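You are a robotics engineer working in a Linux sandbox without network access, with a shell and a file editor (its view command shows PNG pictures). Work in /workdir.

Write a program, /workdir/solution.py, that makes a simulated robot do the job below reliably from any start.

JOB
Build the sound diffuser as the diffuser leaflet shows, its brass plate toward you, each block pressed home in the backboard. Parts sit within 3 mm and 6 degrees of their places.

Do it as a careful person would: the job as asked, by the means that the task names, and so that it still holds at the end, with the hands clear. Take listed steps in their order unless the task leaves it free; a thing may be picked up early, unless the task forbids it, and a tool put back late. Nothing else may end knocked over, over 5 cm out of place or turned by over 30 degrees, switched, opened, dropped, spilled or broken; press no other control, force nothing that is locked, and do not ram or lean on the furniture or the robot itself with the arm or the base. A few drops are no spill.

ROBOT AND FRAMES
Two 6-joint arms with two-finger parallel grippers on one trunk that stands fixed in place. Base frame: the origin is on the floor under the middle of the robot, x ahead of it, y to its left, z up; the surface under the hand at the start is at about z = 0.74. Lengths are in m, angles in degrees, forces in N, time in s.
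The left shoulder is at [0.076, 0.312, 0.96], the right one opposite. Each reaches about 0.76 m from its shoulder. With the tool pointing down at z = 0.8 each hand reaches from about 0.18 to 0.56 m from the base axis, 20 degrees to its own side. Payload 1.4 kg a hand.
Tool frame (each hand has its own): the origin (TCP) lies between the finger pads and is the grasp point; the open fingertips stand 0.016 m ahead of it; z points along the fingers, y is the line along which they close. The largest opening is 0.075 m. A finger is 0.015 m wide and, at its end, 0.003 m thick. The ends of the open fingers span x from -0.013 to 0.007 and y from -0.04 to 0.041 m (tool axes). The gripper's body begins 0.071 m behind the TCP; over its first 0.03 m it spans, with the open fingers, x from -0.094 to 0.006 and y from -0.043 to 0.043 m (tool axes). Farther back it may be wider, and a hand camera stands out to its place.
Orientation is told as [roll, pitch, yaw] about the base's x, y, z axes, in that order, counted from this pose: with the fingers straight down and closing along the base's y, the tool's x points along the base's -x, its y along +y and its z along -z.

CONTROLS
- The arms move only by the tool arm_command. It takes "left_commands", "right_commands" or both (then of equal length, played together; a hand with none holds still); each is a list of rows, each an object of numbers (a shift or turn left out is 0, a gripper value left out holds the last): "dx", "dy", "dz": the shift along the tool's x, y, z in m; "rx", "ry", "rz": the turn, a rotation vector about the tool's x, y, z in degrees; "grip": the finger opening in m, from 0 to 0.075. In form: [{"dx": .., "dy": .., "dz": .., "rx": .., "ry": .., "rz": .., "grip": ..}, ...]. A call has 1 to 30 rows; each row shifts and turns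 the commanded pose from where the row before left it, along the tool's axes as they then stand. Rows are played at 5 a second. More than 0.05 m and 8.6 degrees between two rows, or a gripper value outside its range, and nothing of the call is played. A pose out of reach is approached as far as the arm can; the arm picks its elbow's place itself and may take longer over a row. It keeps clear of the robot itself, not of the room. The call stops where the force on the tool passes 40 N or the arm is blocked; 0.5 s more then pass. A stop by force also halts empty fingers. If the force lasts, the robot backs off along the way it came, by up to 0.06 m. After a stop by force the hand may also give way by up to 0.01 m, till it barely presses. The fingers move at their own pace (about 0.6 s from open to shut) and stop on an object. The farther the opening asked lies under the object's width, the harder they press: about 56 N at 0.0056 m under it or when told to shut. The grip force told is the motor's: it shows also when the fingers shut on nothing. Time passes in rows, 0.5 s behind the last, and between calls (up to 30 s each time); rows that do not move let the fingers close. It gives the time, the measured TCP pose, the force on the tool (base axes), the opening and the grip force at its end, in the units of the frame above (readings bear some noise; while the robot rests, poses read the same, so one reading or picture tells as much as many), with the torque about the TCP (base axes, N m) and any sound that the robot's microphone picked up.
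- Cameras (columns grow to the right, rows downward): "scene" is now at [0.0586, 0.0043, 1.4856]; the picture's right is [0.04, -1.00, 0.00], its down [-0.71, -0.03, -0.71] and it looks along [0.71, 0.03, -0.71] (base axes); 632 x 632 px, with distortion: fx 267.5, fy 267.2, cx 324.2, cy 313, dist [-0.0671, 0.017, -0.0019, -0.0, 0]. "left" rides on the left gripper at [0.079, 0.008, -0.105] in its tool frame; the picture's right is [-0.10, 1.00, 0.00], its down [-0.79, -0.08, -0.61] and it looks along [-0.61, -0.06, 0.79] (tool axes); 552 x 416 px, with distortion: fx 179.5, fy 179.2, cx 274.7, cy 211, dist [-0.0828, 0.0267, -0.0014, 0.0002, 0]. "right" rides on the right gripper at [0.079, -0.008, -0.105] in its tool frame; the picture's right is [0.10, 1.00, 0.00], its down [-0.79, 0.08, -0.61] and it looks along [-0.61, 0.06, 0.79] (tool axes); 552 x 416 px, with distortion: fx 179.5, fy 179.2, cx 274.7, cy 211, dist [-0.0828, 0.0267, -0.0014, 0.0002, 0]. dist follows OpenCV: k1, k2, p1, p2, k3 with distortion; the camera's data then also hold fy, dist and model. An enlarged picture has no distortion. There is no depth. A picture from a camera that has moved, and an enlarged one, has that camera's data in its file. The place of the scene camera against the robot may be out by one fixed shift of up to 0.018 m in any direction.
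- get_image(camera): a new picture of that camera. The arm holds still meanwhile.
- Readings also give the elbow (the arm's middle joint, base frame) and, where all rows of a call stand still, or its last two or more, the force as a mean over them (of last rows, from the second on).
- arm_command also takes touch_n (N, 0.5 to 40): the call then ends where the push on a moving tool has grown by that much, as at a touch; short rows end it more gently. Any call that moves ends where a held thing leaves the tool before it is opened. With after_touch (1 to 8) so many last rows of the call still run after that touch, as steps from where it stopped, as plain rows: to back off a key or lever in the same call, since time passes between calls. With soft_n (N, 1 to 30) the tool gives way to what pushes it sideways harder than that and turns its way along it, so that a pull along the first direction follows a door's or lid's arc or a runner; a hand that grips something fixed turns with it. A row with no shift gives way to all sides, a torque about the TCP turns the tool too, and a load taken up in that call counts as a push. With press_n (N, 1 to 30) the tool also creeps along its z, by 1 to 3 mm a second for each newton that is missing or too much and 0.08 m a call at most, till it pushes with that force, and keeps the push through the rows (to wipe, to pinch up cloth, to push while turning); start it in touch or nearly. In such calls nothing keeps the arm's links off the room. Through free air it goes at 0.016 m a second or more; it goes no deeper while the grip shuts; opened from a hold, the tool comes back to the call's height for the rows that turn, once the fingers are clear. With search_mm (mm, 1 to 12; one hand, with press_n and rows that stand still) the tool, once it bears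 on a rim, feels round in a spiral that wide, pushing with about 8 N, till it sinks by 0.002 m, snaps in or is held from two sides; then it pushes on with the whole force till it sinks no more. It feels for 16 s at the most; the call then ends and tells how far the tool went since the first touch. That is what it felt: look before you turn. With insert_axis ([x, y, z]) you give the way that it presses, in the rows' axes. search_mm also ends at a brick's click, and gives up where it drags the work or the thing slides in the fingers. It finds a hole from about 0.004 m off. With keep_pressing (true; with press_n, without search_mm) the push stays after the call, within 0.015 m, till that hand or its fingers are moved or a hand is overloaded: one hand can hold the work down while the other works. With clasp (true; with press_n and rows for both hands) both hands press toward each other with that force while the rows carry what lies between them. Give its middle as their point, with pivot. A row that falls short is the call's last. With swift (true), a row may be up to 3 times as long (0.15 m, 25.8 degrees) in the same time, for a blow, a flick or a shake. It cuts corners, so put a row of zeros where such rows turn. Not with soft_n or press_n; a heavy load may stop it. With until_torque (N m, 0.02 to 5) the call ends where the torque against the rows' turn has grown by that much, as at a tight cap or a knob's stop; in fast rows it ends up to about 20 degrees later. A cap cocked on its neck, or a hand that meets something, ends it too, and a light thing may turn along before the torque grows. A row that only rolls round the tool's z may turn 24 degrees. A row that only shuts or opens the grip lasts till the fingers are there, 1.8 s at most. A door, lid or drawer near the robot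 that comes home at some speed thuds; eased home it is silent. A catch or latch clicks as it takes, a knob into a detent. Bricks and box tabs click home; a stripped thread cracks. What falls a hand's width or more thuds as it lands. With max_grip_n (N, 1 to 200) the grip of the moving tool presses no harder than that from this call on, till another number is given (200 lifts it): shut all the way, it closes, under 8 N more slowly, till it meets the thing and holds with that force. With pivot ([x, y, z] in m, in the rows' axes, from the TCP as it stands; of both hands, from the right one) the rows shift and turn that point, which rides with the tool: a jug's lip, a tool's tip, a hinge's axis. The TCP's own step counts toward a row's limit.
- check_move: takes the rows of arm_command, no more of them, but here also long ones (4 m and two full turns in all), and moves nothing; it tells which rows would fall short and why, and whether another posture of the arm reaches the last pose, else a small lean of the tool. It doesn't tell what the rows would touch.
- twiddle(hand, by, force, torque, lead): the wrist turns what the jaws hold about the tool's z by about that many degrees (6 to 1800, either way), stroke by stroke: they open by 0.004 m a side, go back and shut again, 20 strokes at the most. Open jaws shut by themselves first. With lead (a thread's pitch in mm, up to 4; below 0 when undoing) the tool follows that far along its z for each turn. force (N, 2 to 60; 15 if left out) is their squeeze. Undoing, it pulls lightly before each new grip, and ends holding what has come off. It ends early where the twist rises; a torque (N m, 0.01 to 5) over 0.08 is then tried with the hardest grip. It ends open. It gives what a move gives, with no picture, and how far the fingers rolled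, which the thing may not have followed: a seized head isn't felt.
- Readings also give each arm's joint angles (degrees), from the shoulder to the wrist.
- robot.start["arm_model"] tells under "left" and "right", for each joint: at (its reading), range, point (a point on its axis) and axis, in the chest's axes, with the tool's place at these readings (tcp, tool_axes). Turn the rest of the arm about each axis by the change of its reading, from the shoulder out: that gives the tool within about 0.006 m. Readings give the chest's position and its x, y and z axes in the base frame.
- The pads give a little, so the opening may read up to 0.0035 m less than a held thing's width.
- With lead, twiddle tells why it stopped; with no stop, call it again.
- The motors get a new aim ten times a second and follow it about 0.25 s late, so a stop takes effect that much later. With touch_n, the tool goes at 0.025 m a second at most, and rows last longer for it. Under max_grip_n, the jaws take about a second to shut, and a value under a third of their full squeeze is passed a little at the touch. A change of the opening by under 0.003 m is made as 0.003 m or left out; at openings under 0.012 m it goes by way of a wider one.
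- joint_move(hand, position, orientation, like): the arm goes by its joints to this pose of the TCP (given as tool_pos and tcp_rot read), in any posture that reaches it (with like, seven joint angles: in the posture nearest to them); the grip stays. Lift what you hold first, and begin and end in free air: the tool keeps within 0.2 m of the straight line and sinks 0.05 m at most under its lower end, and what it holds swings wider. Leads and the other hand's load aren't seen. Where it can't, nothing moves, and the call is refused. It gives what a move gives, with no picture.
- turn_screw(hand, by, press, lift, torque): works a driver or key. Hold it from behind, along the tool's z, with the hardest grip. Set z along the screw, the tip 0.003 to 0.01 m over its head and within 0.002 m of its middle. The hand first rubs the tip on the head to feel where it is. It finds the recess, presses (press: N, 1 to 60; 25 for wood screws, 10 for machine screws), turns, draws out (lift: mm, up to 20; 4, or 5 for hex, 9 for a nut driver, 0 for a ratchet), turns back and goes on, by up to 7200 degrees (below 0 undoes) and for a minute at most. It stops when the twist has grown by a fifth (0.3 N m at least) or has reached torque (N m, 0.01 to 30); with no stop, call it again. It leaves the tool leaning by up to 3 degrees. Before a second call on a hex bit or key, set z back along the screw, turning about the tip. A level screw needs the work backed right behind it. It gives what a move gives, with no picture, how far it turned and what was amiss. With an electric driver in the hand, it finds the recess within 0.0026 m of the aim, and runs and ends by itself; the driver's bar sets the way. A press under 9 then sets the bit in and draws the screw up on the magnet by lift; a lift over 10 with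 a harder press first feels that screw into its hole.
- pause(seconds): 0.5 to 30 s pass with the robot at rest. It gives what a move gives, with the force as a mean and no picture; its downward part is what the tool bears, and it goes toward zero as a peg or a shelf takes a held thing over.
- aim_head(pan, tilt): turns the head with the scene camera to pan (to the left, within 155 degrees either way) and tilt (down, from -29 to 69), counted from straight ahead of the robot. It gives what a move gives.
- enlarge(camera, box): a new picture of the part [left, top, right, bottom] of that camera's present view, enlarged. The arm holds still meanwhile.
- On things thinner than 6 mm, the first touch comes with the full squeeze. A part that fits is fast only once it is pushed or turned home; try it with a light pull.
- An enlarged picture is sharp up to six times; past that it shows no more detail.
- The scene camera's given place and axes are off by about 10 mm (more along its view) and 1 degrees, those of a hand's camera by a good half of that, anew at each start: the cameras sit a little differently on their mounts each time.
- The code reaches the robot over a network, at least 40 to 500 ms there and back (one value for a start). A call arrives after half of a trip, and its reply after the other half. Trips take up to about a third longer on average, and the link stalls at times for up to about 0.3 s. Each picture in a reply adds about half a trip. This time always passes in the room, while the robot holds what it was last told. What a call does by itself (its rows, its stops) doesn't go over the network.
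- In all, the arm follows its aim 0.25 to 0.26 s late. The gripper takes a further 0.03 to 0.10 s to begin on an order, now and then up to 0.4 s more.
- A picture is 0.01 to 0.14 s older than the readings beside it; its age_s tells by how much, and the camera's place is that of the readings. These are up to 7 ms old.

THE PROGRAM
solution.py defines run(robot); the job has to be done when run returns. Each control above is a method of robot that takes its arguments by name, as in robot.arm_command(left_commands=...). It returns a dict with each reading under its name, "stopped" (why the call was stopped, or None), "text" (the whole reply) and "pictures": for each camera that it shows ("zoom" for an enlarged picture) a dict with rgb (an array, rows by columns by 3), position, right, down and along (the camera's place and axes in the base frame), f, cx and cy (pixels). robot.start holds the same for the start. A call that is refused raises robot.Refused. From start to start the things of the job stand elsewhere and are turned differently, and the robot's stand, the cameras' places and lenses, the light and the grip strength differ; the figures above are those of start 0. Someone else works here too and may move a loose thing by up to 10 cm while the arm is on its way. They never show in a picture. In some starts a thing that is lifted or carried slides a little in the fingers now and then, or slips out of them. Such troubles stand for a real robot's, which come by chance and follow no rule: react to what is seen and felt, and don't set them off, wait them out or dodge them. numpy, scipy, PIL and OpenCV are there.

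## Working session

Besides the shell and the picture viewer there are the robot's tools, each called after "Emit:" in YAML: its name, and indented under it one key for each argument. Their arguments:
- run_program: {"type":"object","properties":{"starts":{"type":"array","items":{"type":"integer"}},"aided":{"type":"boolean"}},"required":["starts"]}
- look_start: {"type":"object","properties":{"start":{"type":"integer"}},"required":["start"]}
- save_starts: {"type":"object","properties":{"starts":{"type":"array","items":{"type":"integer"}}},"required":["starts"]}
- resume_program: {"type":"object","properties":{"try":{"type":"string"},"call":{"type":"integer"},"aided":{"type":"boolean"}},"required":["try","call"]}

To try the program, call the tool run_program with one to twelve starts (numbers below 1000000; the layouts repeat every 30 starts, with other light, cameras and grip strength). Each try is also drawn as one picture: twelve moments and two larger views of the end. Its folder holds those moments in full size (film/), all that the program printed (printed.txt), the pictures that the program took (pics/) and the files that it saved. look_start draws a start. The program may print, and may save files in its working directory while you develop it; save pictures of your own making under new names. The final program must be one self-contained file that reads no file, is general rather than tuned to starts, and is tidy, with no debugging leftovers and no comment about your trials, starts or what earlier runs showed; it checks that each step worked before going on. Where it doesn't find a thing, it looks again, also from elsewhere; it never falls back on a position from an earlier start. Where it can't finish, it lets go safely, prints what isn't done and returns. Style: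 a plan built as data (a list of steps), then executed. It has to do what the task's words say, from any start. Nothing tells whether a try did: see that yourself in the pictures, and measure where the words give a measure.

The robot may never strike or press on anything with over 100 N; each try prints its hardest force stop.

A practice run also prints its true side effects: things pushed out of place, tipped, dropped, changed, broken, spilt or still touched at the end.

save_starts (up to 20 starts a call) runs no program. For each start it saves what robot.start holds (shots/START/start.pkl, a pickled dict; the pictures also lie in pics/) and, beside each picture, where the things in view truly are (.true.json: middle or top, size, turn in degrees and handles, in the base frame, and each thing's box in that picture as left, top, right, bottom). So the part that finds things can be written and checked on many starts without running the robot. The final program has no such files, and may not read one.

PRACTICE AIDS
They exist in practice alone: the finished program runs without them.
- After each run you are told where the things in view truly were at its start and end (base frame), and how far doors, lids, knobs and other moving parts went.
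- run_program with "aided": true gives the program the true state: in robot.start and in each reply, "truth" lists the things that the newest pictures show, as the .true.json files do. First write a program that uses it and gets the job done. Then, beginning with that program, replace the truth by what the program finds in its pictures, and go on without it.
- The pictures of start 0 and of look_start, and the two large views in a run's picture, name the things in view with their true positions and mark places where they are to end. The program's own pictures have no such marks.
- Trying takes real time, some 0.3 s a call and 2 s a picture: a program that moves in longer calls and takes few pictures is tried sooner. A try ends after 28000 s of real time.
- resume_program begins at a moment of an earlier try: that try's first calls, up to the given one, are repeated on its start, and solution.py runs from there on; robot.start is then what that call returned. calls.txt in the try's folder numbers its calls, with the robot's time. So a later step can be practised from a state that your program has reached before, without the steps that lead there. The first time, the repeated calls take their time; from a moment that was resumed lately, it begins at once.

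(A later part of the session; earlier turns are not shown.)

View /workdir/pics/m.png

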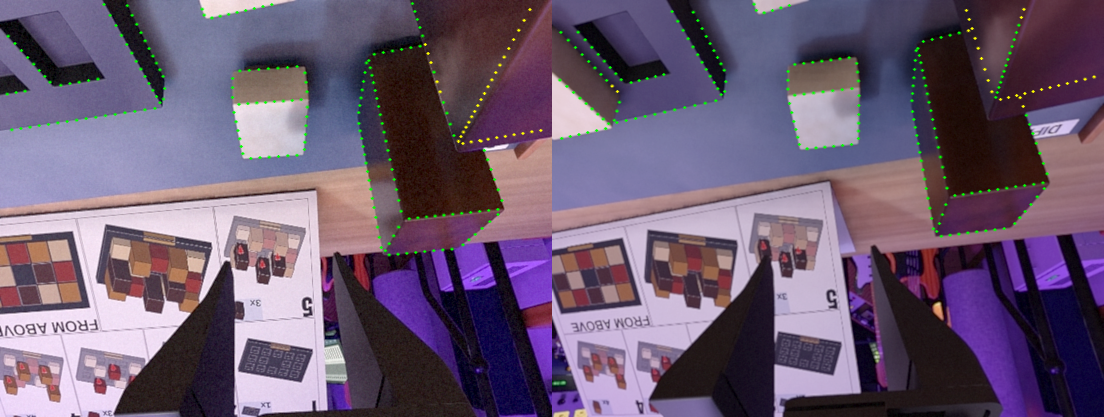

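```bash
cd /workdir; wc -l dev/p*.py; cat dev/build.sh; cat dev/p1_base.py dev/p2_fit.py
```

```text
  226 dev/p1_base.py
  212 dev/p2_fit.py
   95 dev/p3_hand_vision.py
  165 dev/p4_survey.py
  229 dev/p5_arm.py
  113 dev/p6_plan.py
  133 dev/p7_a_scene.py
  274 dev/p7_b_job.py
 1447 total
#!/bin/sh
cd /workdir/dev
cat p1_base.py p2_fit.py p3_hand_vision.py p4_survey.py p5_*.py p6_*.py p7_*.py > S.py 2>/dev/null
cat S.py $1 > ../solution.py
"""Builds the sound diffuser that the leaflet shows.

The head camera reads the leaflet's plan view and finds the backboard and the blocks. From these a list of steps
is made and then worked through. Each hand is steered by its own camera: the edges of the known solids are fitted
to its pictures, which tells where the fingers and the held block truly are against the block or the socket.
"""
import functools
import itertools
from dataclasses import dataclass

import cv2
import numpy as np
from scipy.optimize import linear_sum_assignment
from scipy.spatial import ConvexHull
from scipy.spatial.transform import Rotation

cv2.setNumThreads(1)

# The kit. Lengths in m. The kinds are listed in the order of the leaflet's steps.
HEIGHTS = {"short": 0.025, "medium": 0.050, "tall": 0.075, "extra tall": 0.100}
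SIDE = 0.040
WEIGHT_PER_HEIGHT = 9.5
TENON, TENON_SIDE = 0.012, 0.028
SOCKET = 0.0290
BEVEL = 0.0003
PITCH = 0.042
ROWS, COLUMNS = 3, 5
BOARD = np.array([0.154, 0.238, 0.021])
PLATE = (-0.0762, -0.0668, 0.035)
TRAY = np.array([0.274, 0.762, 0.010])
RIM = 0.009
FLOOR_Z = 0.750
TABLE_Z = 0.740

X, Y, Z = np.eye(3)
FINGERS_DOWN = np.diag([-1.0, 1.0, -1.0])


class Trouble(Exception):
    """A step did not work out; the message says how."""


# ---------------------------------------------------------------- geometry

def turn(vector):
    return Rotation.from_rotvec(vector).as_matrix()


def turn_vector(matrix):
    return Rotation.from_matrix(matrix).as_rotvec()


def unit(vector):
    return vector / np.linalg.norm(vector)


@dataclass
class Pose:
    R: np.ndarray
    p: np.ndarray

    def __matmul__(self, other):
        return Pose(self.R @ other.R, self.R @ other.p + self.p)

    def inverse(self):
        return Pose(self.R.T, -self.R.T @ self.p)

    def apply(self, points):
        return np.asarray(points) @ self.R.T + self.p

    def shifted(self, shift):
        return Pose(self.R, self.p + shift)

    def nudged(self, twist):
        """Shifted by twist[:3] and turned about its own origin by twist[3:], both in the outer axes."""
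        return Pose(turn(twist[3:]) @ self.R, self.p + twist[:3])

    def twist_to(self, other):
        return np.r_[other.p - self.p, turn_vector(other.R @ self.R.T)]

    @property
    def yaw(self):
        return float(np.arctan2(-self.R[0, 1], self.R[1, 1]))


IDENTITY = Pose(np.eye(3), np.zeros(3))


def upright(x, y, z, yaw):
    return Pose(turn(yaw * Z), np.array([x, y, z], float))


def box_corners(low, high):
    return np.array(list(itertools.product(*zip(low, high))), float)


def hull_planes(points):
    """Rows [n, d] such that n . x + d <= 0 inside the convex hull of the points."""
    return np.unique(np.round(ConvexHull(points).equations, 7), axis=0)


def placed_planes(planes, pose):
    normals = planes[:, :3] @ pose.R.T
    return np.c_[normals, planes[:, 3] - normals @ pose.p]


def box_edges(low, high):
    """Each edge as its two ends, the normals of its two faces and the way to its darker side (if known)."""
    edges = []
    for axis in range(3):
        u, v = (axis + 1) % 3, (axis + 2) % 3
        for su, sv in itertools.product((-1, 1), repeat=2):
            a, b = np.array(low, float), np.array(high, float)
            a[u] = b[u] = high[u] if su > 0 else low[u]
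            a[v] = b[v] = high[v] if sv > 0 else low[v]
            edges.append([a, b, su * np.eye(3)[u], sv * np.eye(3)[v], np.zeros(3)])
    return edges


def cell_offset(cell):
    """Rows count from the back and columns from the left, as in the leaflet's view from above."""
    row, column = cell
    return np.array([((ROWS - 1) / 2 - row) * PITCH, ((COLUMNS - 1) / 2 - column) * PITCH, 0.0])


def block_extent(kind):
    """The low and high corners of a block's body as its bevelled edges show."""
    return np.array([[-SIDE / 2, -SIDE / 2, 0], [SIDE / 2, SIDE / 2, HEIGHTS[kind]]]) + [[BEVEL], [-BEVEL]]


@dataclass
class Box:
    pose: Pose
    low: np.ndarray
    high: np.ndarray

    def planes(self):
        return placed_planes(np.r_[np.c_[np.eye(3), -self.high], np.c_[-np.eye(3), self.low]], self.pose)

    def distance(self, points):
        """How far each point is from the box; negative inside it."""
        local = (points - self.pose.p) @ self.pose.R
        beyond = np.maximum(self.low - local, local - self.high)
        return np.linalg.norm(np.maximum(beyond, 0), axis=-1) + np.minimum(beyond.max(axis=-1), 0)

    def corners(self):
        return self.pose.apply(box_corners(self.low, self.high))


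class Block:
    """A block. Its pose is that of its shoulder's middle, where the tenon begins; z runs up the block."""

    def __init__(self, kind, pose):
        self.kind, self.pose, self.height = kind, pose, HEIGHTS[kind]
        self.name, self.doubted = f"{kind} block", False

    def boxes(self):
        half = TENON_SIDE / 2
        return [Box(self.pose, *block_extent(self.kind)),
                Box(self.pose, np.array([-half, -half, -TENON]), np.array([half, half, 0]))]

    def visible_edges(self):
        return np.array(box_edges(*block_extent(self.kind)))

    @property
    def middle(self):
        return self.pose.apply(self.height / 2 * Z)

    @property
    def standing(self):
        return self.pose.R[2, 2] > 0.95


class Board:
    """The backboard and the blocks seated in it. Its pose is that of its top's middle; the plate is toward -x."""

    def __init__(self, pose, cells):
        self.pose, self.cells, self.seated = pose, list(cells), {}
        self.name, self.doubted = "backboard", False
        self.low, self.high = BOARD * [-0.5, -0.5, -1], BOARD * [0.5, 0.5, 0]

    def seat(self, cell):
        return self.pose @ Pose(np.eye(3), cell_offset(cell))

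    def blocks(self):
        return [Block(kind, self.seat(cell)) for cell, kind in self.seated.items()]

    def boxes(self):
        return [Box(self.pose, self.low, self.high)] + [block.boxes()[0] for block in self.blocks()]

    def visible_edges(self):
        edges = box_edges(self.low, self.high)
        near, far, half = PLATE
        for x, darker in ((near, -X), (far, X)):
            edges.append([np.array([x, -half, 0]), np.array([x, half, 0]), Z, Z, darker])
        for side in (-1, 1):
            edges.append([np.array([near, side * half, 0]), np.array([far, side * half, 0]), Z, Z, side * Y])
        for cell in self.cells:
            middle = cell_offset(cell)
            if cell in self.seated:
                edges += box_edges(*(middle + block_extent(self.seated[cell])))
                continue
            for out, along in ((X, Y), (-X, Y), (Y, X), (-Y, X)):
                rim = middle + out * SOCKET / 2
                edges.append([rim - along * SOCKET / 2, rim + along * SOCKET / 2, -out, -out, -Z - out])
        return np.array(edges)


class Tray:
    """The tray with a rim at either end. Its pose is that of its floor's middle."""

    def __init__(self, pose):
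        self.pose = pose

    def boxes(self):
        x, y, z = TRAY * [0.5, 0.5, 1]
        return [Box(self.pose, np.array(low), np.array(high)) for low, high in (
            ([-x, -y, -z], [x, y, 0]), ([-x, y, -z], [x, y + RIM, RIM]), ([-x, -y - RIM, -z], [x, -y, RIM]))]

    def visible_edges(self):
        edges = np.array([edge for box in self.boxes() for edge in box_edges(box.low, box.high)])
        return edges[edges[:, :2, 2].min(axis=1) >= 0]

    def floor_under(self, points):
        inside = np.all(np.abs(self.pose.inverse().apply(points))[..., :2] < TRAY[:2] / 2 + 0.005, axis=-1)
        return np.where(inside, self.pose.p[2], self.pose.p[2] - TRAY[2])

# ---------------------------------------------------------------- fitting solids to pictures

def sample(image, pixels):
    """The image's values at the pixels, an array of shape (n, m, 2)."""
    pixels = np.asarray(pixels, np.float32)
    return cv2.remap(image, pixels[..., 0], pixels[..., 1], cv2.INTER_LINEAR, borderMode=cv2.BORDER_CONSTANT)


def camera_pose(picture):
    axes = np.c_[picture["right"], picture["down"], picture["along"]]
    return Pose(Rotation.from_matrix(axes).as_matrix(), np.array(picture["position"], float))


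class View:
    """An enlarged (undistorted) picture. The camera rides on the rig, whose pose a fit may correct."""

    def __init__(self, picture, rig, mount, spacing=9.0):
        self.rgb = np.asarray(picture["rgb"], np.float32)
        self.f, self.centre = picture["f"], np.array([picture["cx"], picture["cy"]])
        self.size = np.array(self.rgb.shape[1::-1])
        self.rig, self.mount, self.spacing = rig, mount, spacing
        smooth = cv2.GaussianBlur(self.rgb, (0, 0), 1.0)
        level = 8 * (cv2.GaussianBlur(self.rgb.mean(axis=2), (0, 0), 6.0) + 20)[..., None]
        self.gx = cv2.Sobel(smooth, cv2.CV_32F, 1, 0) / level
        self.gy = cv2.Sobel(smooth, cv2.CV_32F, 0, 1) / level
        self.maps = {}

    @property
    def camera(self):
        return self.rig @ self.mount

    def project(self, points, camera=None):
        camera = camera or self.camera
        local = (points - camera.p) @ camera.R
        return self.centre + self.f * local[..., :2] / np.maximum(local[..., 2:], 1e-3)

    def holds(self, pixels, margin=3):
        return np.all((pixels > margin) & (pixels < self.size - 1 - margin), axis=-1)

    def colours(self, points):
        return sample(self.rgb, self.project(points).reshape(-1, points.shape[-2], 2)).reshape(points.shape)

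    def edge_maps(self, blur):
        """How strongly edges of each of eight directions stand out near each pixel."""
        if blur not in self.maps:
            layers = []
            for angle in np.arange(8) * np.pi / 8:
                across = cv2.GaussianBlur(self.gx * np.float32(np.cos(angle)) + self.gy * np.float32(np.sin(angle)),
                                          (0, 0), 1.0)
                along = self.gy * np.float32(np.cos(angle)) - self.gx * np.float32(np.sin(angle))
                power = np.linalg.norm(across, axis=2) - 1.5 * np.linalg.norm(along, axis=2)
                layers.append(cv2.GaussianBlur(edge_strength(power), (0, 0), blur))
            self.maps[blur] = np.array(layers)
        return self.maps[blur]

    def edge_support(self, pixels, normals, blur):
        """Mean edge strength under each set of model pixels."""
        bins = np.round(np.arctan2(normals[..., 1], normals[..., 0]) * 8 / np.pi).astype(int) % 8
        spots = np.clip(np.round(pixels), 0, self.size - 1).astype(int)
        return (self.edge_maps(blur)[bins, spots[..., 1], spots[..., 0]] * self.holds(pixels, 0)).mean(axis=-1)


def edge_strength(gradient):
    square = np.maximum(gradient, 0) ** 2
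    return square / (square + 0.045 ** 2)


def hidden(eye, points, solids):
    """Which points lie behind or inside any of the convex solids, seen from the eye."""
    rays = points - eye
    reach = 1 - 0.0015 / np.linalg.norm(rays, axis=1)
    result = np.zeros(len(points), bool)
    for planes in solids:
        rate = rays @ planes[:, :3].T
        cross = -(planes[:, :3] @ eye + planes[:, 3]) / np.where(np.abs(rate) < 1e-9, 1e-9, rate)
        enter = np.where(rate < -1e-9, cross, 0).max(axis=1)
        leave = np.where(rate >= -1e-9, cross, np.inf).min(axis=1)
        result |= (enter < leave - 1e-4) & (enter < reach)
    return result


def edge_points(view, body, solids):
    """Points on the body's edges that the camera sees: rows of (point, direction, darker side), in its own axes."""
    edges = body.visible_edges()
    camera = view.camera
    sight = body.pose.inverse().apply(camera.p) - (edges[:, 0] + edges[:, 1]) / 2
    sight /= np.linalg.norm(sight, axis=1, keepdims=True)
    facing = np.maximum((sight * edges[:, 2]).sum(axis=1), (sight * edges[:, 3]).sum(axis=1))
    edges = edges[facing > 0.04]
    ends = view.project(body.pose.apply(edges[:, :2]))
    counts = np.clip(np.linalg.norm(ends[:, 1] - ends[:, 0], axis=1) / view.spacing, 1, 40).astype(int)
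    edges = np.repeat(edges, counts, axis=0)
    share = np.concatenate([(np.arange(n) + 0.75) / (n + 0.5) for n in counts] + [[]])[:, None]
    span = edges[:, 1] - edges[:, 0]
    points = np.stack([edges[:, 0] + share * span, span / np.linalg.norm(span, axis=1, keepdims=True),
                       edges[:, 4]], axis=1)
    world = body.pose.apply(points[:, 0])
    keep = view.holds(view.project(world)) & ((world - camera.p) @ camera.R[:, 2] > 0.02)
    return points[keep][~hidden(camera.p, world[keep], solids)]


def projected_edges(view, pose, points):
    """World points, pixels, unit normals in the picture, and the sign of the brightness step along each normal."""
    world = pose.apply(points[:, 0])
    pixels = view.project(world)
    along = view.project(world + 1e-4 * points[:, 1] @ pose.R.T) - pixels
    normals = along[:, ::-1] * [-1, 1] / (np.linalg.norm(along, axis=1, keepdims=True) + 1e-12)
    darker = view.project(world + 1e-4 * points[:, 2] @ pose.R.T) - pixels
    return world, pixels, normals, -np.sign(np.round((darker * normals).sum(axis=1), 6))


def find_edges(view, pixels, normals, signs, width):
    """For each model pixel: how far along its normal the picture's edge lies, and how sure that is (0 to 1)."""
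    reach = int(2.5 * width) + 2
    steps = np.arange(-reach, reach + 1.0)
    gradient = 0
    for aside in (-3, 0, 3):
        spots = (pixels + aside * normals[:, ::-1] * [1, -1])[:, None] + steps[:, None] * normals[:, None]
        gradient = gradient + (sample(view.gx, spots) * normals[:, :1, None]
                               + sample(view.gy, spots) * normals[:, 1:, None]) / 3
    power = np.linalg.norm(gradient, axis=2) * (gradient.sum(axis=2) * signs[:, None] >= 0)
    before, here, after = power[:, :-2], power[:, 1:-1], power[:, 2:]
    offsets = steps[1:-1] + np.clip(0.5 * (after - before) / np.maximum(2 * here - before - after, 1e-9), -1, 1)
    weights = ((here > before) & (here >= after)) * edge_strength(here) * np.exp(-0.5 * (offsets / width) ** 2)
    sharpened = weights ** 2
    return (sharpened * offsets).sum(axis=1) / (sharpened.sum(axis=1) + 1e-12), weights.max(axis=1)


def spread(shift, lift, lean, yaw):
    """Prior spreads of a twist: sideways and upward (m), leaning and about the vertical (degrees)."""
    return np.diag(np.r_[shift, shift, lift, np.radians([lean, lean, yaw])])


FIXED = np.zeros((6, 6))


def fit(view, rig_freedom, movers, solids, widths):
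    """Moves the rig and the bodies so that their edges fall on those of the picture.

    movers lists (body, freedom). A freedom is a matrix whose columns are the twists of one standard deviation;
    solids() gives all that hides edges. Returns for each body the count of points seen and their support (0 to 1).
    """
    count = 6 * (1 + len(movers))
    state = np.zeros(count)
    rig, starts = view.rig, [body.pose for body, _ in movers]
    for index, width in enumerate(widths):
        if index % 3 == 0:
            hiding = solids()
            points = [edge_points(view, body, hiding) for body, _ in movers]
            owner = np.repeat(np.arange(len(movers)), [len(some) for some in points])
        if len(owner) == 0:
            return [(0, 0.0)] * len(movers)
        parts = [projected_edges(view, body.pose, some) for (body, _), some in zip(movers, points)]
        world, pixels, normals, signs = (np.concatenate(column) for column in zip(*parts))
        offsets, weights = find_edges(view, pixels, normals, signs, width)
        camera = view.camera
        depth = (world - camera.p) @ camera.R[:, 2]
        slope = np.c_[view.f * normals, -((pixels - view.centre) * normals).sum(axis=1)] / depth[:, None]
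        slope = slope @ camera.R.T
        jacobian = np.zeros((len(owner), count))
        jacobian[:, :6] = -np.c_[slope, np.cross(world - view.rig.p, slope)] @ rig_freedom
        for k, (body, freedom) in enumerate(movers):
            own = owner == k
            jacobian[own, 6 * k + 6:6 * k + 12] = np.c_[slope[own], np.cross(world[own] - body.pose.p,
                                                                               slope[own])] @ freedom
        weighted = jacobian.T * weights / max(width, 1.5) ** 2
        state += np.linalg.solve(weighted @ jacobian + np.eye(count), weighted @ offsets - state)
        view.rig = rig.nudged(rig_freedom @ state[:6])
        for k, (body, freedom) in enumerate(movers):
            body.pose = starts[k].nudged(freedom @ state[6 * k + 6:6 * k + 12])
    return [(int((owner == k).sum()), float(weights[owner == k].sum() / max((owner == k).sum(), 1)))
            for k in range(len(movers))]


def narrowing(width):
    """Search widths (pixels) from the given one down to the finest."""
    return [w for w in (14, 12, 10, 8, 8, 6, 6, 4, 4, 3, 3, 2, 2, 2, 1.5, 1.5, 1.5) if w <= width]


def solids_of(bodies):
    return [box.planes() for body in bodies for box in body.boxes()]


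def support_of(results):
    """The support of all the points of a fit together."""
    return sum(count * support for count, support in results) / max(sum(count for count, _ in results), 1)


def grid(reach, step):
    """Level shifts as far as the reach along x and along y."""
    x, y = (np.arange(-int(far / step), int(far / step) + 1) * step for far in np.broadcast_to(reach, 2))
    return np.stack(np.broadcast_arrays(x[:, None], y, 0.0), axis=-1).reshape(-1, 3)


def shift_support(view, body, solids, shifts, blur):
    """How well the picture's edges agree with the body's for each of the shifts."""
    points = edge_points(view, body, solids_of([body]) + solids)
    if len(points) == 0:
        return np.zeros(len(shifts))
    world, _, normals, _ = projected_edges(view, body.pose, points[::len(points) // 110 + 1])
    return np.concatenate([view.edge_support(view.project(world + some[:, None]), normals, blur)
                           for some in np.array_split(shifts, len(shifts) // 2000 + 1)])


def pose_search(view, body, solids, poses, shifts, blur=2.0):
    """Tries the body in each pose with each shift, and leaves it where the picture's edges agree best."""
    supports = []
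    for body.pose in poses:
        supports.append(shift_support(view, body, solids, shifts, blur))
    pose, shift = np.unravel_index(np.argmax(supports), np.shape(supports))
    body.pose = poses[pose].shifted(shifts[shift])
```

```bash
cd /workdir; cat dev/p3_hand_vision.py dev/p4_survey.py
```

```text
# ---------------------------------------------------------------- the gripper as its own camera sees it

def gripper_parts(gap):
    """The fingers and the body in the tool's axes, each as sections (z, low x, low y, high x, high y) along z."""
    inner = gap / 2 - 0.001
    finger = np.array([[0.017, -0.009, inner, 0.007, inner + 0.005], [-0.044, -0.057, inner, 0.008, inner + 0.02],
                       [-0.068, -0.095, inner, 0.008, inner + 0.028], [-0.083, -0.095, inner, 0.008, inner + 0.028]])
    body = np.array([[-0.07, -0.095, -0.044, 0.008, 0.044], [-0.2, -0.095, -0.044, 0.008, 0.044]])
    return [finger, finger[:, [0, 1, 4, 3, 2]] * [1, 1, -1, 1, -1], body]


def gripper_solids(tool, gap):
    hulls = [np.vstack([box_corners([x0, y0, z], [x1, y1, z]) for z, x0, y0, x1, y1 in part])
             for part in gripper_parts(gap)]
    return [placed_planes(hull_planes(hull), tool) for hull in hulls]


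def fingertip(gap, side):
    """The corner of the fingertip that stands highest in the hand's picture."""
    return np.array([0.005, side * (gap / 2 + 0.0016), 0.015])


def mount_from_fingertips(view, gap):
    """The camera's true place on the tool, from where the open fingertips show against the bare table."""
    mount = view.mount
    grey = cv2.GaussianBlur(view.rgb.max(axis=2), (0, 0), 1.0)
    tips = np.array([fingertip(gap, side) for side in (-1, 1)])
    seen, reach = [], int(0.12 * view.f)
    for u, v in view.project(tips, mount).astype(int):
        left, top = max(u - reach, 0), max(v - reach, 0)
        window = grey[top:v + reach, left:u + reach]
        finger, table = np.percentile(window, 3), np.median(window[:5])
        dark = (window < 0.65 * finger + 0.35 * table).astype(np.uint8)
        dark = cv2.morphologyEx(dark, cv2.MORPH_OPEN, np.ones((9, 3)))
        count, labels, stats, _ = cv2.connectedComponentsWithStats(dark)
        if count < 2 or table < finger + 40:
            return None
        rows, columns = np.nonzero(labels == 1 + stats[1:, cv2.CC_STAT_AREA].argmax())
        if rows.min() == 0 or np.ptp(columns[rows <= rows.min() + 5]) > 0.035 * view.f:
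            return None
        seen.append([left + columns[rows <= rows.min() + 5].mean(), top + rows.min()])
    freedom, state = spread(0.008, 0.008, 0.6, 0.6), np.zeros(6)

    def miss(at):
        return (view.project(tips, mount.nudged(freedom @ at)) - seen).ravel()

    for _ in range(5):
        slope = np.array([(miss(state + 1e-3 * e) - miss(state)) / 1e-3 for e in np.eye(6)]).T
        state -= np.linalg.solve(slope.T @ slope + np.eye(6), slope.T @ miss(state) + state)
    return mount.nudged(freedom @ state) if np.abs(state).max() < 4 else None


def swing_search(view, bodies, solids, reach, rolls):
    """The likeliest few rig poses among those that turn the camera by up to reach degrees and roll it."""
    parts = [projected_edges(view, body.pose, edge_points(view, body, solids)) for body in bodies]
    world, _, normals, _ = (np.concatenate(column) for column in zip(*parts))
    if len(world) < 10:
        return [view.rig]
    every = len(world) // 220 + 1
    camera, step = view.camera, 3.0 / view.f
    rays = (world[::every] - camera.p) @ camera.R
    line = np.arange(-int(np.radians(reach) / step), int(np.radians(reach) / step) + 1) * step
    swings = np.array([(a, b, np.radians(c)) for c in rolls for a in line for b in line])
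    support = []
    for some in np.array_split(swings, len(rolls)):
        local = rays @ turn(some)
        support.append(view.edge_support(view.centre + view.f * local[..., :2] / local[..., 2:], normals[::every], 2.5))
    support, rigs = np.concatenate(support), []
    for _ in range(3):
        best = swings[support.argmax()]
        rigs.append(Pose(camera.R @ turn(best), camera.p) @ view.mount.inverse())
        support[np.linalg.norm((swings - best)[:, :2], axis=1) < 3.5 * step] = -1
    return rigs


def slip_freedom(tool, block):
    """How a held block may lie otherwise than thought: it can slide between the pads and swing about their axis."""
    turns = tool.R * np.radians([0.7, 3, 0.7])
    return np.block([[tool.R * [0.003, 0.001, 0.003], np.cross(turns.T, block.pose.p - tool.p).T],
                     [np.zeros((3, 3)), turns]])


def locate_held(view, held, solids):
    """Where the picture shows the block in the hand (in the tool's axes), and how well its edges agree there."""
    tool, results = view.rig, []
    unmoved, slid = Block(held.kind, tool @ held.pose), Block(held.kind, IDENTITY)
    swings = [tool @ Pose(turn(np.radians(swing) * Y), np.zeros(3)) @ held.pose for swing in range(-28, 29, 4)]
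    pose_search(view, slid, solids, swings, grid(0.0141, 0.002) @ tool.R.T[[0, 2, 1]], blur=2.5)
    for block, bonus in ((unmoved, 0.06), (slid, 0)):
        (_, support), = fit(view, FIXED, [(block, slip_freedom(tool, block))],
                            lambda: solids + solids_of([block]), narrowing(10 if bonus else 4))
        results.append((support + bonus, support, block))
    _, support, block = max(results, key=lambda result: result[0])
    return tool.inverse() @ block.pose, support


# ---------------------------------------------------------------- finding the things

# How many times brighter than the backboard's top each wood is in red, green and blue: facing up, facing sideways.
WOOD = {"short": ((3.1, 3.1, 2.2), (1.56, 1.32, 0.78)), "medium": ((2.25, 0.89, 0.81), (1.24, 0.37, 0.23)),
        "tall": ((2.5, 1.85, 1.02), (1.35, 0.85, 0.28)), "extra tall": ((1.09, 0.63, 0.58), (0.62, 0.33, 0.19))}
WOOD_SPREAD = ((0.22, 0.16, 0.24), (0.55, 0.28, 0.40))
# The tones that the leaflet's plan view prints for each kind, and for no block, against their mean.
INK = {"short": (0.62, -0.31, 0.08), "medium": (-0.29, 0.57, -0.22), "tall": (0.16, -0.03, 0.38),
       "extra tall": (-0.55, 0.01, -0.26), None: (-0.59, -0.39, -0.40)}
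ALL_CELLS = list(itertools.product(range(ROWS), range(COLUMNS)))


def tone(rgb):
    """Brightness, red over green and green over blue, as logarithms."""
    return np.log(np.minimum(rgb, 255) + 4.0) @ np.array([[1 / 3, 1, 0], [1 / 3, -1, 1], [1 / 3, 0, -1]])


def board_colour(view, board, solids):
    """The colour of the backboard's top, from the bare strips round and between the sockets."""
    points = board.pose.apply([[x, y, 0] for x in np.array([-1.5, -0.5, 0.5, 1.62]) * PITCH
                               for y in np.linspace(-0.112, 0.112, 17)])
    seen = view.holds(view.project(points)) & ~hidden(view.camera.p, points, solids)
    return np.median(view.colours(points[seen][None])[0], axis=0) if seen.any() else None


def wood_match(colours, kind, sideways, reference):
    """How well colours agree with a face of that kind of block (0 to 1)."""
    miss = (tone(colours) - tone(reference * WOOD[kind][sideways])) / WOOD_SPREAD[sideways]
    return np.exp(-0.125 * np.sum(miss ** 2, axis=-1) ** 1.5)


def colour_support(view, block, solids, reference):
    """The share of the block's faces that shows, and how well that part has the block's colour."""
    low, high = block_extent(block.kind)
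    shares = np.array(list(itertools.product((0.2, 0.5, 0.8), repeat=3)))
    points, sideways = [], []
    for axis, end in itertools.product(range(3), (0, 1)):
        face = shares[shares[:, axis] == 0.5]
        face[:, axis] = end
        face, normal = block.pose.apply(low + face * (high - low)), block.pose.R[:, axis] * (2 * end - 1)
        sight = view.camera.p - face.mean(axis=0)
        if normal @ sight > 0.2 * np.linalg.norm(sight):
            points.append(face)
            sideways += [normal[2] < 0.6] * len(face)
    points, sideways = np.concatenate(points), np.array(sideways)
    seen = view.holds(view.project(points)) & ~hidden(view.camera.p, points, solids)
    colours = view.colours(points[None])[0]
    match = np.where(sideways, *(wood_match(colours, block.kind, side, reference) for side in (1, 0)))
    return seen.mean(), match[seen].sum() / max(seen.sum(), 1)


def block_candidates(view, kind, reference, places):
    """Standing blocks of the kind whose tops have the right colour and outline in the picture, the best first."""
    tops = places + (TENON + HEIGHTS[kind]) * Z
    patch = grid(0.0101, 0.01)
    colour = np.concatenate([wood_match(view.colours(some[:, None] + patch), kind, 0, reference).mean(axis=1)
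                             for some in np.array_split(tops, len(tops) // 8000 + 1)])
    places, tops, colour = (column[colour > 0.45] for column in (places, tops, colour))
    if len(places) == 0:
        return []
    outline = np.array([[out * SIDE / 2 + along * k * SIDE, along, 0 * Z] for k in (-0.3, -0.1, 0.1, 0.3)
                        for out, along in ((X, Y), (-X, Y), (Y, X), (-Y, X))])
    yaws, scores = np.radians(np.arange(-45, 45, 15)), []
    for yaw in yaws:
        world, _, normals, _ = projected_edges(view, upright(*tops.mean(axis=0), yaw), outline)
        scores.append(colour * view.edge_support(view.project(world - tops.mean(axis=0) + tops[:, None]), normals, 1.5))
    scores, found = np.array(scores), []
    while len(found) < 8 and scores.max() > 0.1:
        which, where = np.unravel_index(scores.argmax(), scores.shape)
        found.append(Block(kind, upright(*(places[where] + TENON * Z), yaws[which])))
        scores[:, np.linalg.norm(places - places[where], axis=1) < 0.02] = 0
    return found


def overlaps(block, bodies):
    inner = block.middle + box_corners([-0.012] * 3, [0.012] * 3) @ block.pose.R.T
    return any(box.distance(inner).min() < 0 for body in bodies for box in body.boxes())


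def find_blocks(view, wanted, known, places, reference, hiding=()):
    """Finds up to the wanted count of each kind of block at the places, among the known bodies."""
    def rate(block, others):
        solids = solids_of(others) + list(hiding)
        (count, edges), = fit(view, FIXED, [(block, spread(0.004, 0, 0, 10))],
                              lambda: solids + solids_of([block]), narrowing(2))
        shown, colour = colour_support(view, block, solids, reference)
        return edges * colour if count >= 6 and shown > 0.2 else 0.0

    candidates = [block for kind, count in wanted.items() if count > 0
                  for block in block_candidates(view, kind, reference, places)]
    ratings = {block: rate(block, known) for block in candidates}
    found = []
    while ratings and max(ratings.values()) > 0.35:
        best = max(ratings, key=ratings.get)
        del ratings[best]
        if sum(block.kind == best.kind for block in found) < wanted[best.kind] and not overlaps(best, known + found):
            found.append(best)
            for block in ratings:
                if np.linalg.norm(block.middle - best.middle) < 0.13:
                    ratings[block] = rate(block, known + found)
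    return found


def quadrilaterals(rgb):
    """The corners of dark four-sided patches on a bright ground, clockwise from the upper left."""
    blue = cv2.GaussianBlur(rgb[..., 2], (0, 0), 0.7)
    paper = cv2.dilate(blue, np.ones((25, 25)))
    for share in (0.5, 0.6, 0.7):
        for contour in cv2.findContours((blue < share * paper).astype(np.uint8), cv2.RETR_LIST,
                                        cv2.CHAIN_APPROX_SIMPLE)[0]:
            area = cv2.contourArea(contour)
            if area > 500 and cv2.contourArea(contour, oriented=True) < 0:
                points = contour[:, 0].astype(np.float32)
                corners = points[(points @ np.array([[-1, 1, 1, -1], [-1, -1, 1, 1]])).argmax(axis=0)]
                if 0.9 < cv2.contourArea(corners) / area < 1.1:
                    yield corners


def read_plan_view(view):
    """The leaflet's view from above: its kinds by cell and its corners in the picture, or None."""
    x, y = BOARD[:2] / 2
    frame = np.float32([[x, y], [x, -y], [-x, -y], [-x, y]])
    spots = np.array([cell_offset(cell) + grid(0.0091, 0.009) for cell in ALL_CELLS])[..., :2]
    best, least = None, 12.0
    for corners in quadrilaterals(view.rgb):
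        tones = tone(sample(view.rgb, cv2.perspectiveTransform(spots, cv2.getPerspectiveTransform(frame, corners))))
        miss = tones[:, :, None] - tones.mean(axis=(0, 1)) - np.array(list(INK.values()))
        for _ in range(3):
            cost = np.sum((miss / [0.2, 0.12, 0.15]) ** 2, axis=-1).mean(axis=1)
            miss = miss - miss[np.arange(len(cost)), :, cost.argmin(axis=1)].mean(axis=(0, 1))
        kinds = [list(INK)[k] for k in cost.argmin(axis=1)]
        if set(kinds) >= set(HEIGHTS) and cost.min(axis=1).max() < least:
            best = {cell: kind for cell, kind in zip(ALL_CELLS, kinds) if kind}, corners
            least = cost.min(axis=1).max()
    return best


def ground_point(view, pixel, height):
    ray = view.camera.R @ np.r_[(pixel - view.centre) / view.f, 1]
    return view.camera.p + ray * (height - view.camera.p[2]) / ray[2]


class Head:
    """The head camera. It takes enlarged pictures of parts of the table and keeps what its place was off by."""

    def __init__(self, link):
        self.link, self.error, self.whole, self.read = link, np.zeros(6), None, None

    def aim(self, pan, tilt):
        self.link.call("aim_head", pan=pan, tilt=tilt)
        picture = self.link.call("get_image", camera="scene")["pictures"]["scene"]
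        self.whole = View(picture, camera_pose(picture), IDENTITY)

    def view(self, middle, reach):
        pixel = self.whole.project(np.array(middle, float))
        half = min(self.whole.f * reach / np.linalg.norm(middle - self.whole.camera.p), self.whole.size.min() / 2 - 1)
        pixel = np.clip(pixel, half, self.whole.size - half)
        picture = self.link.picture("scene", np.r_[pixel - half, pixel + half].astype(int).tolist())
        self.read = camera_pose(picture)
        return View(picture, self.read.nudged(self.error), IDENTITY, spacing=4.5)

    def note_sighting(self, view):
        self.error = self.read.twist_to(view.rig)
```

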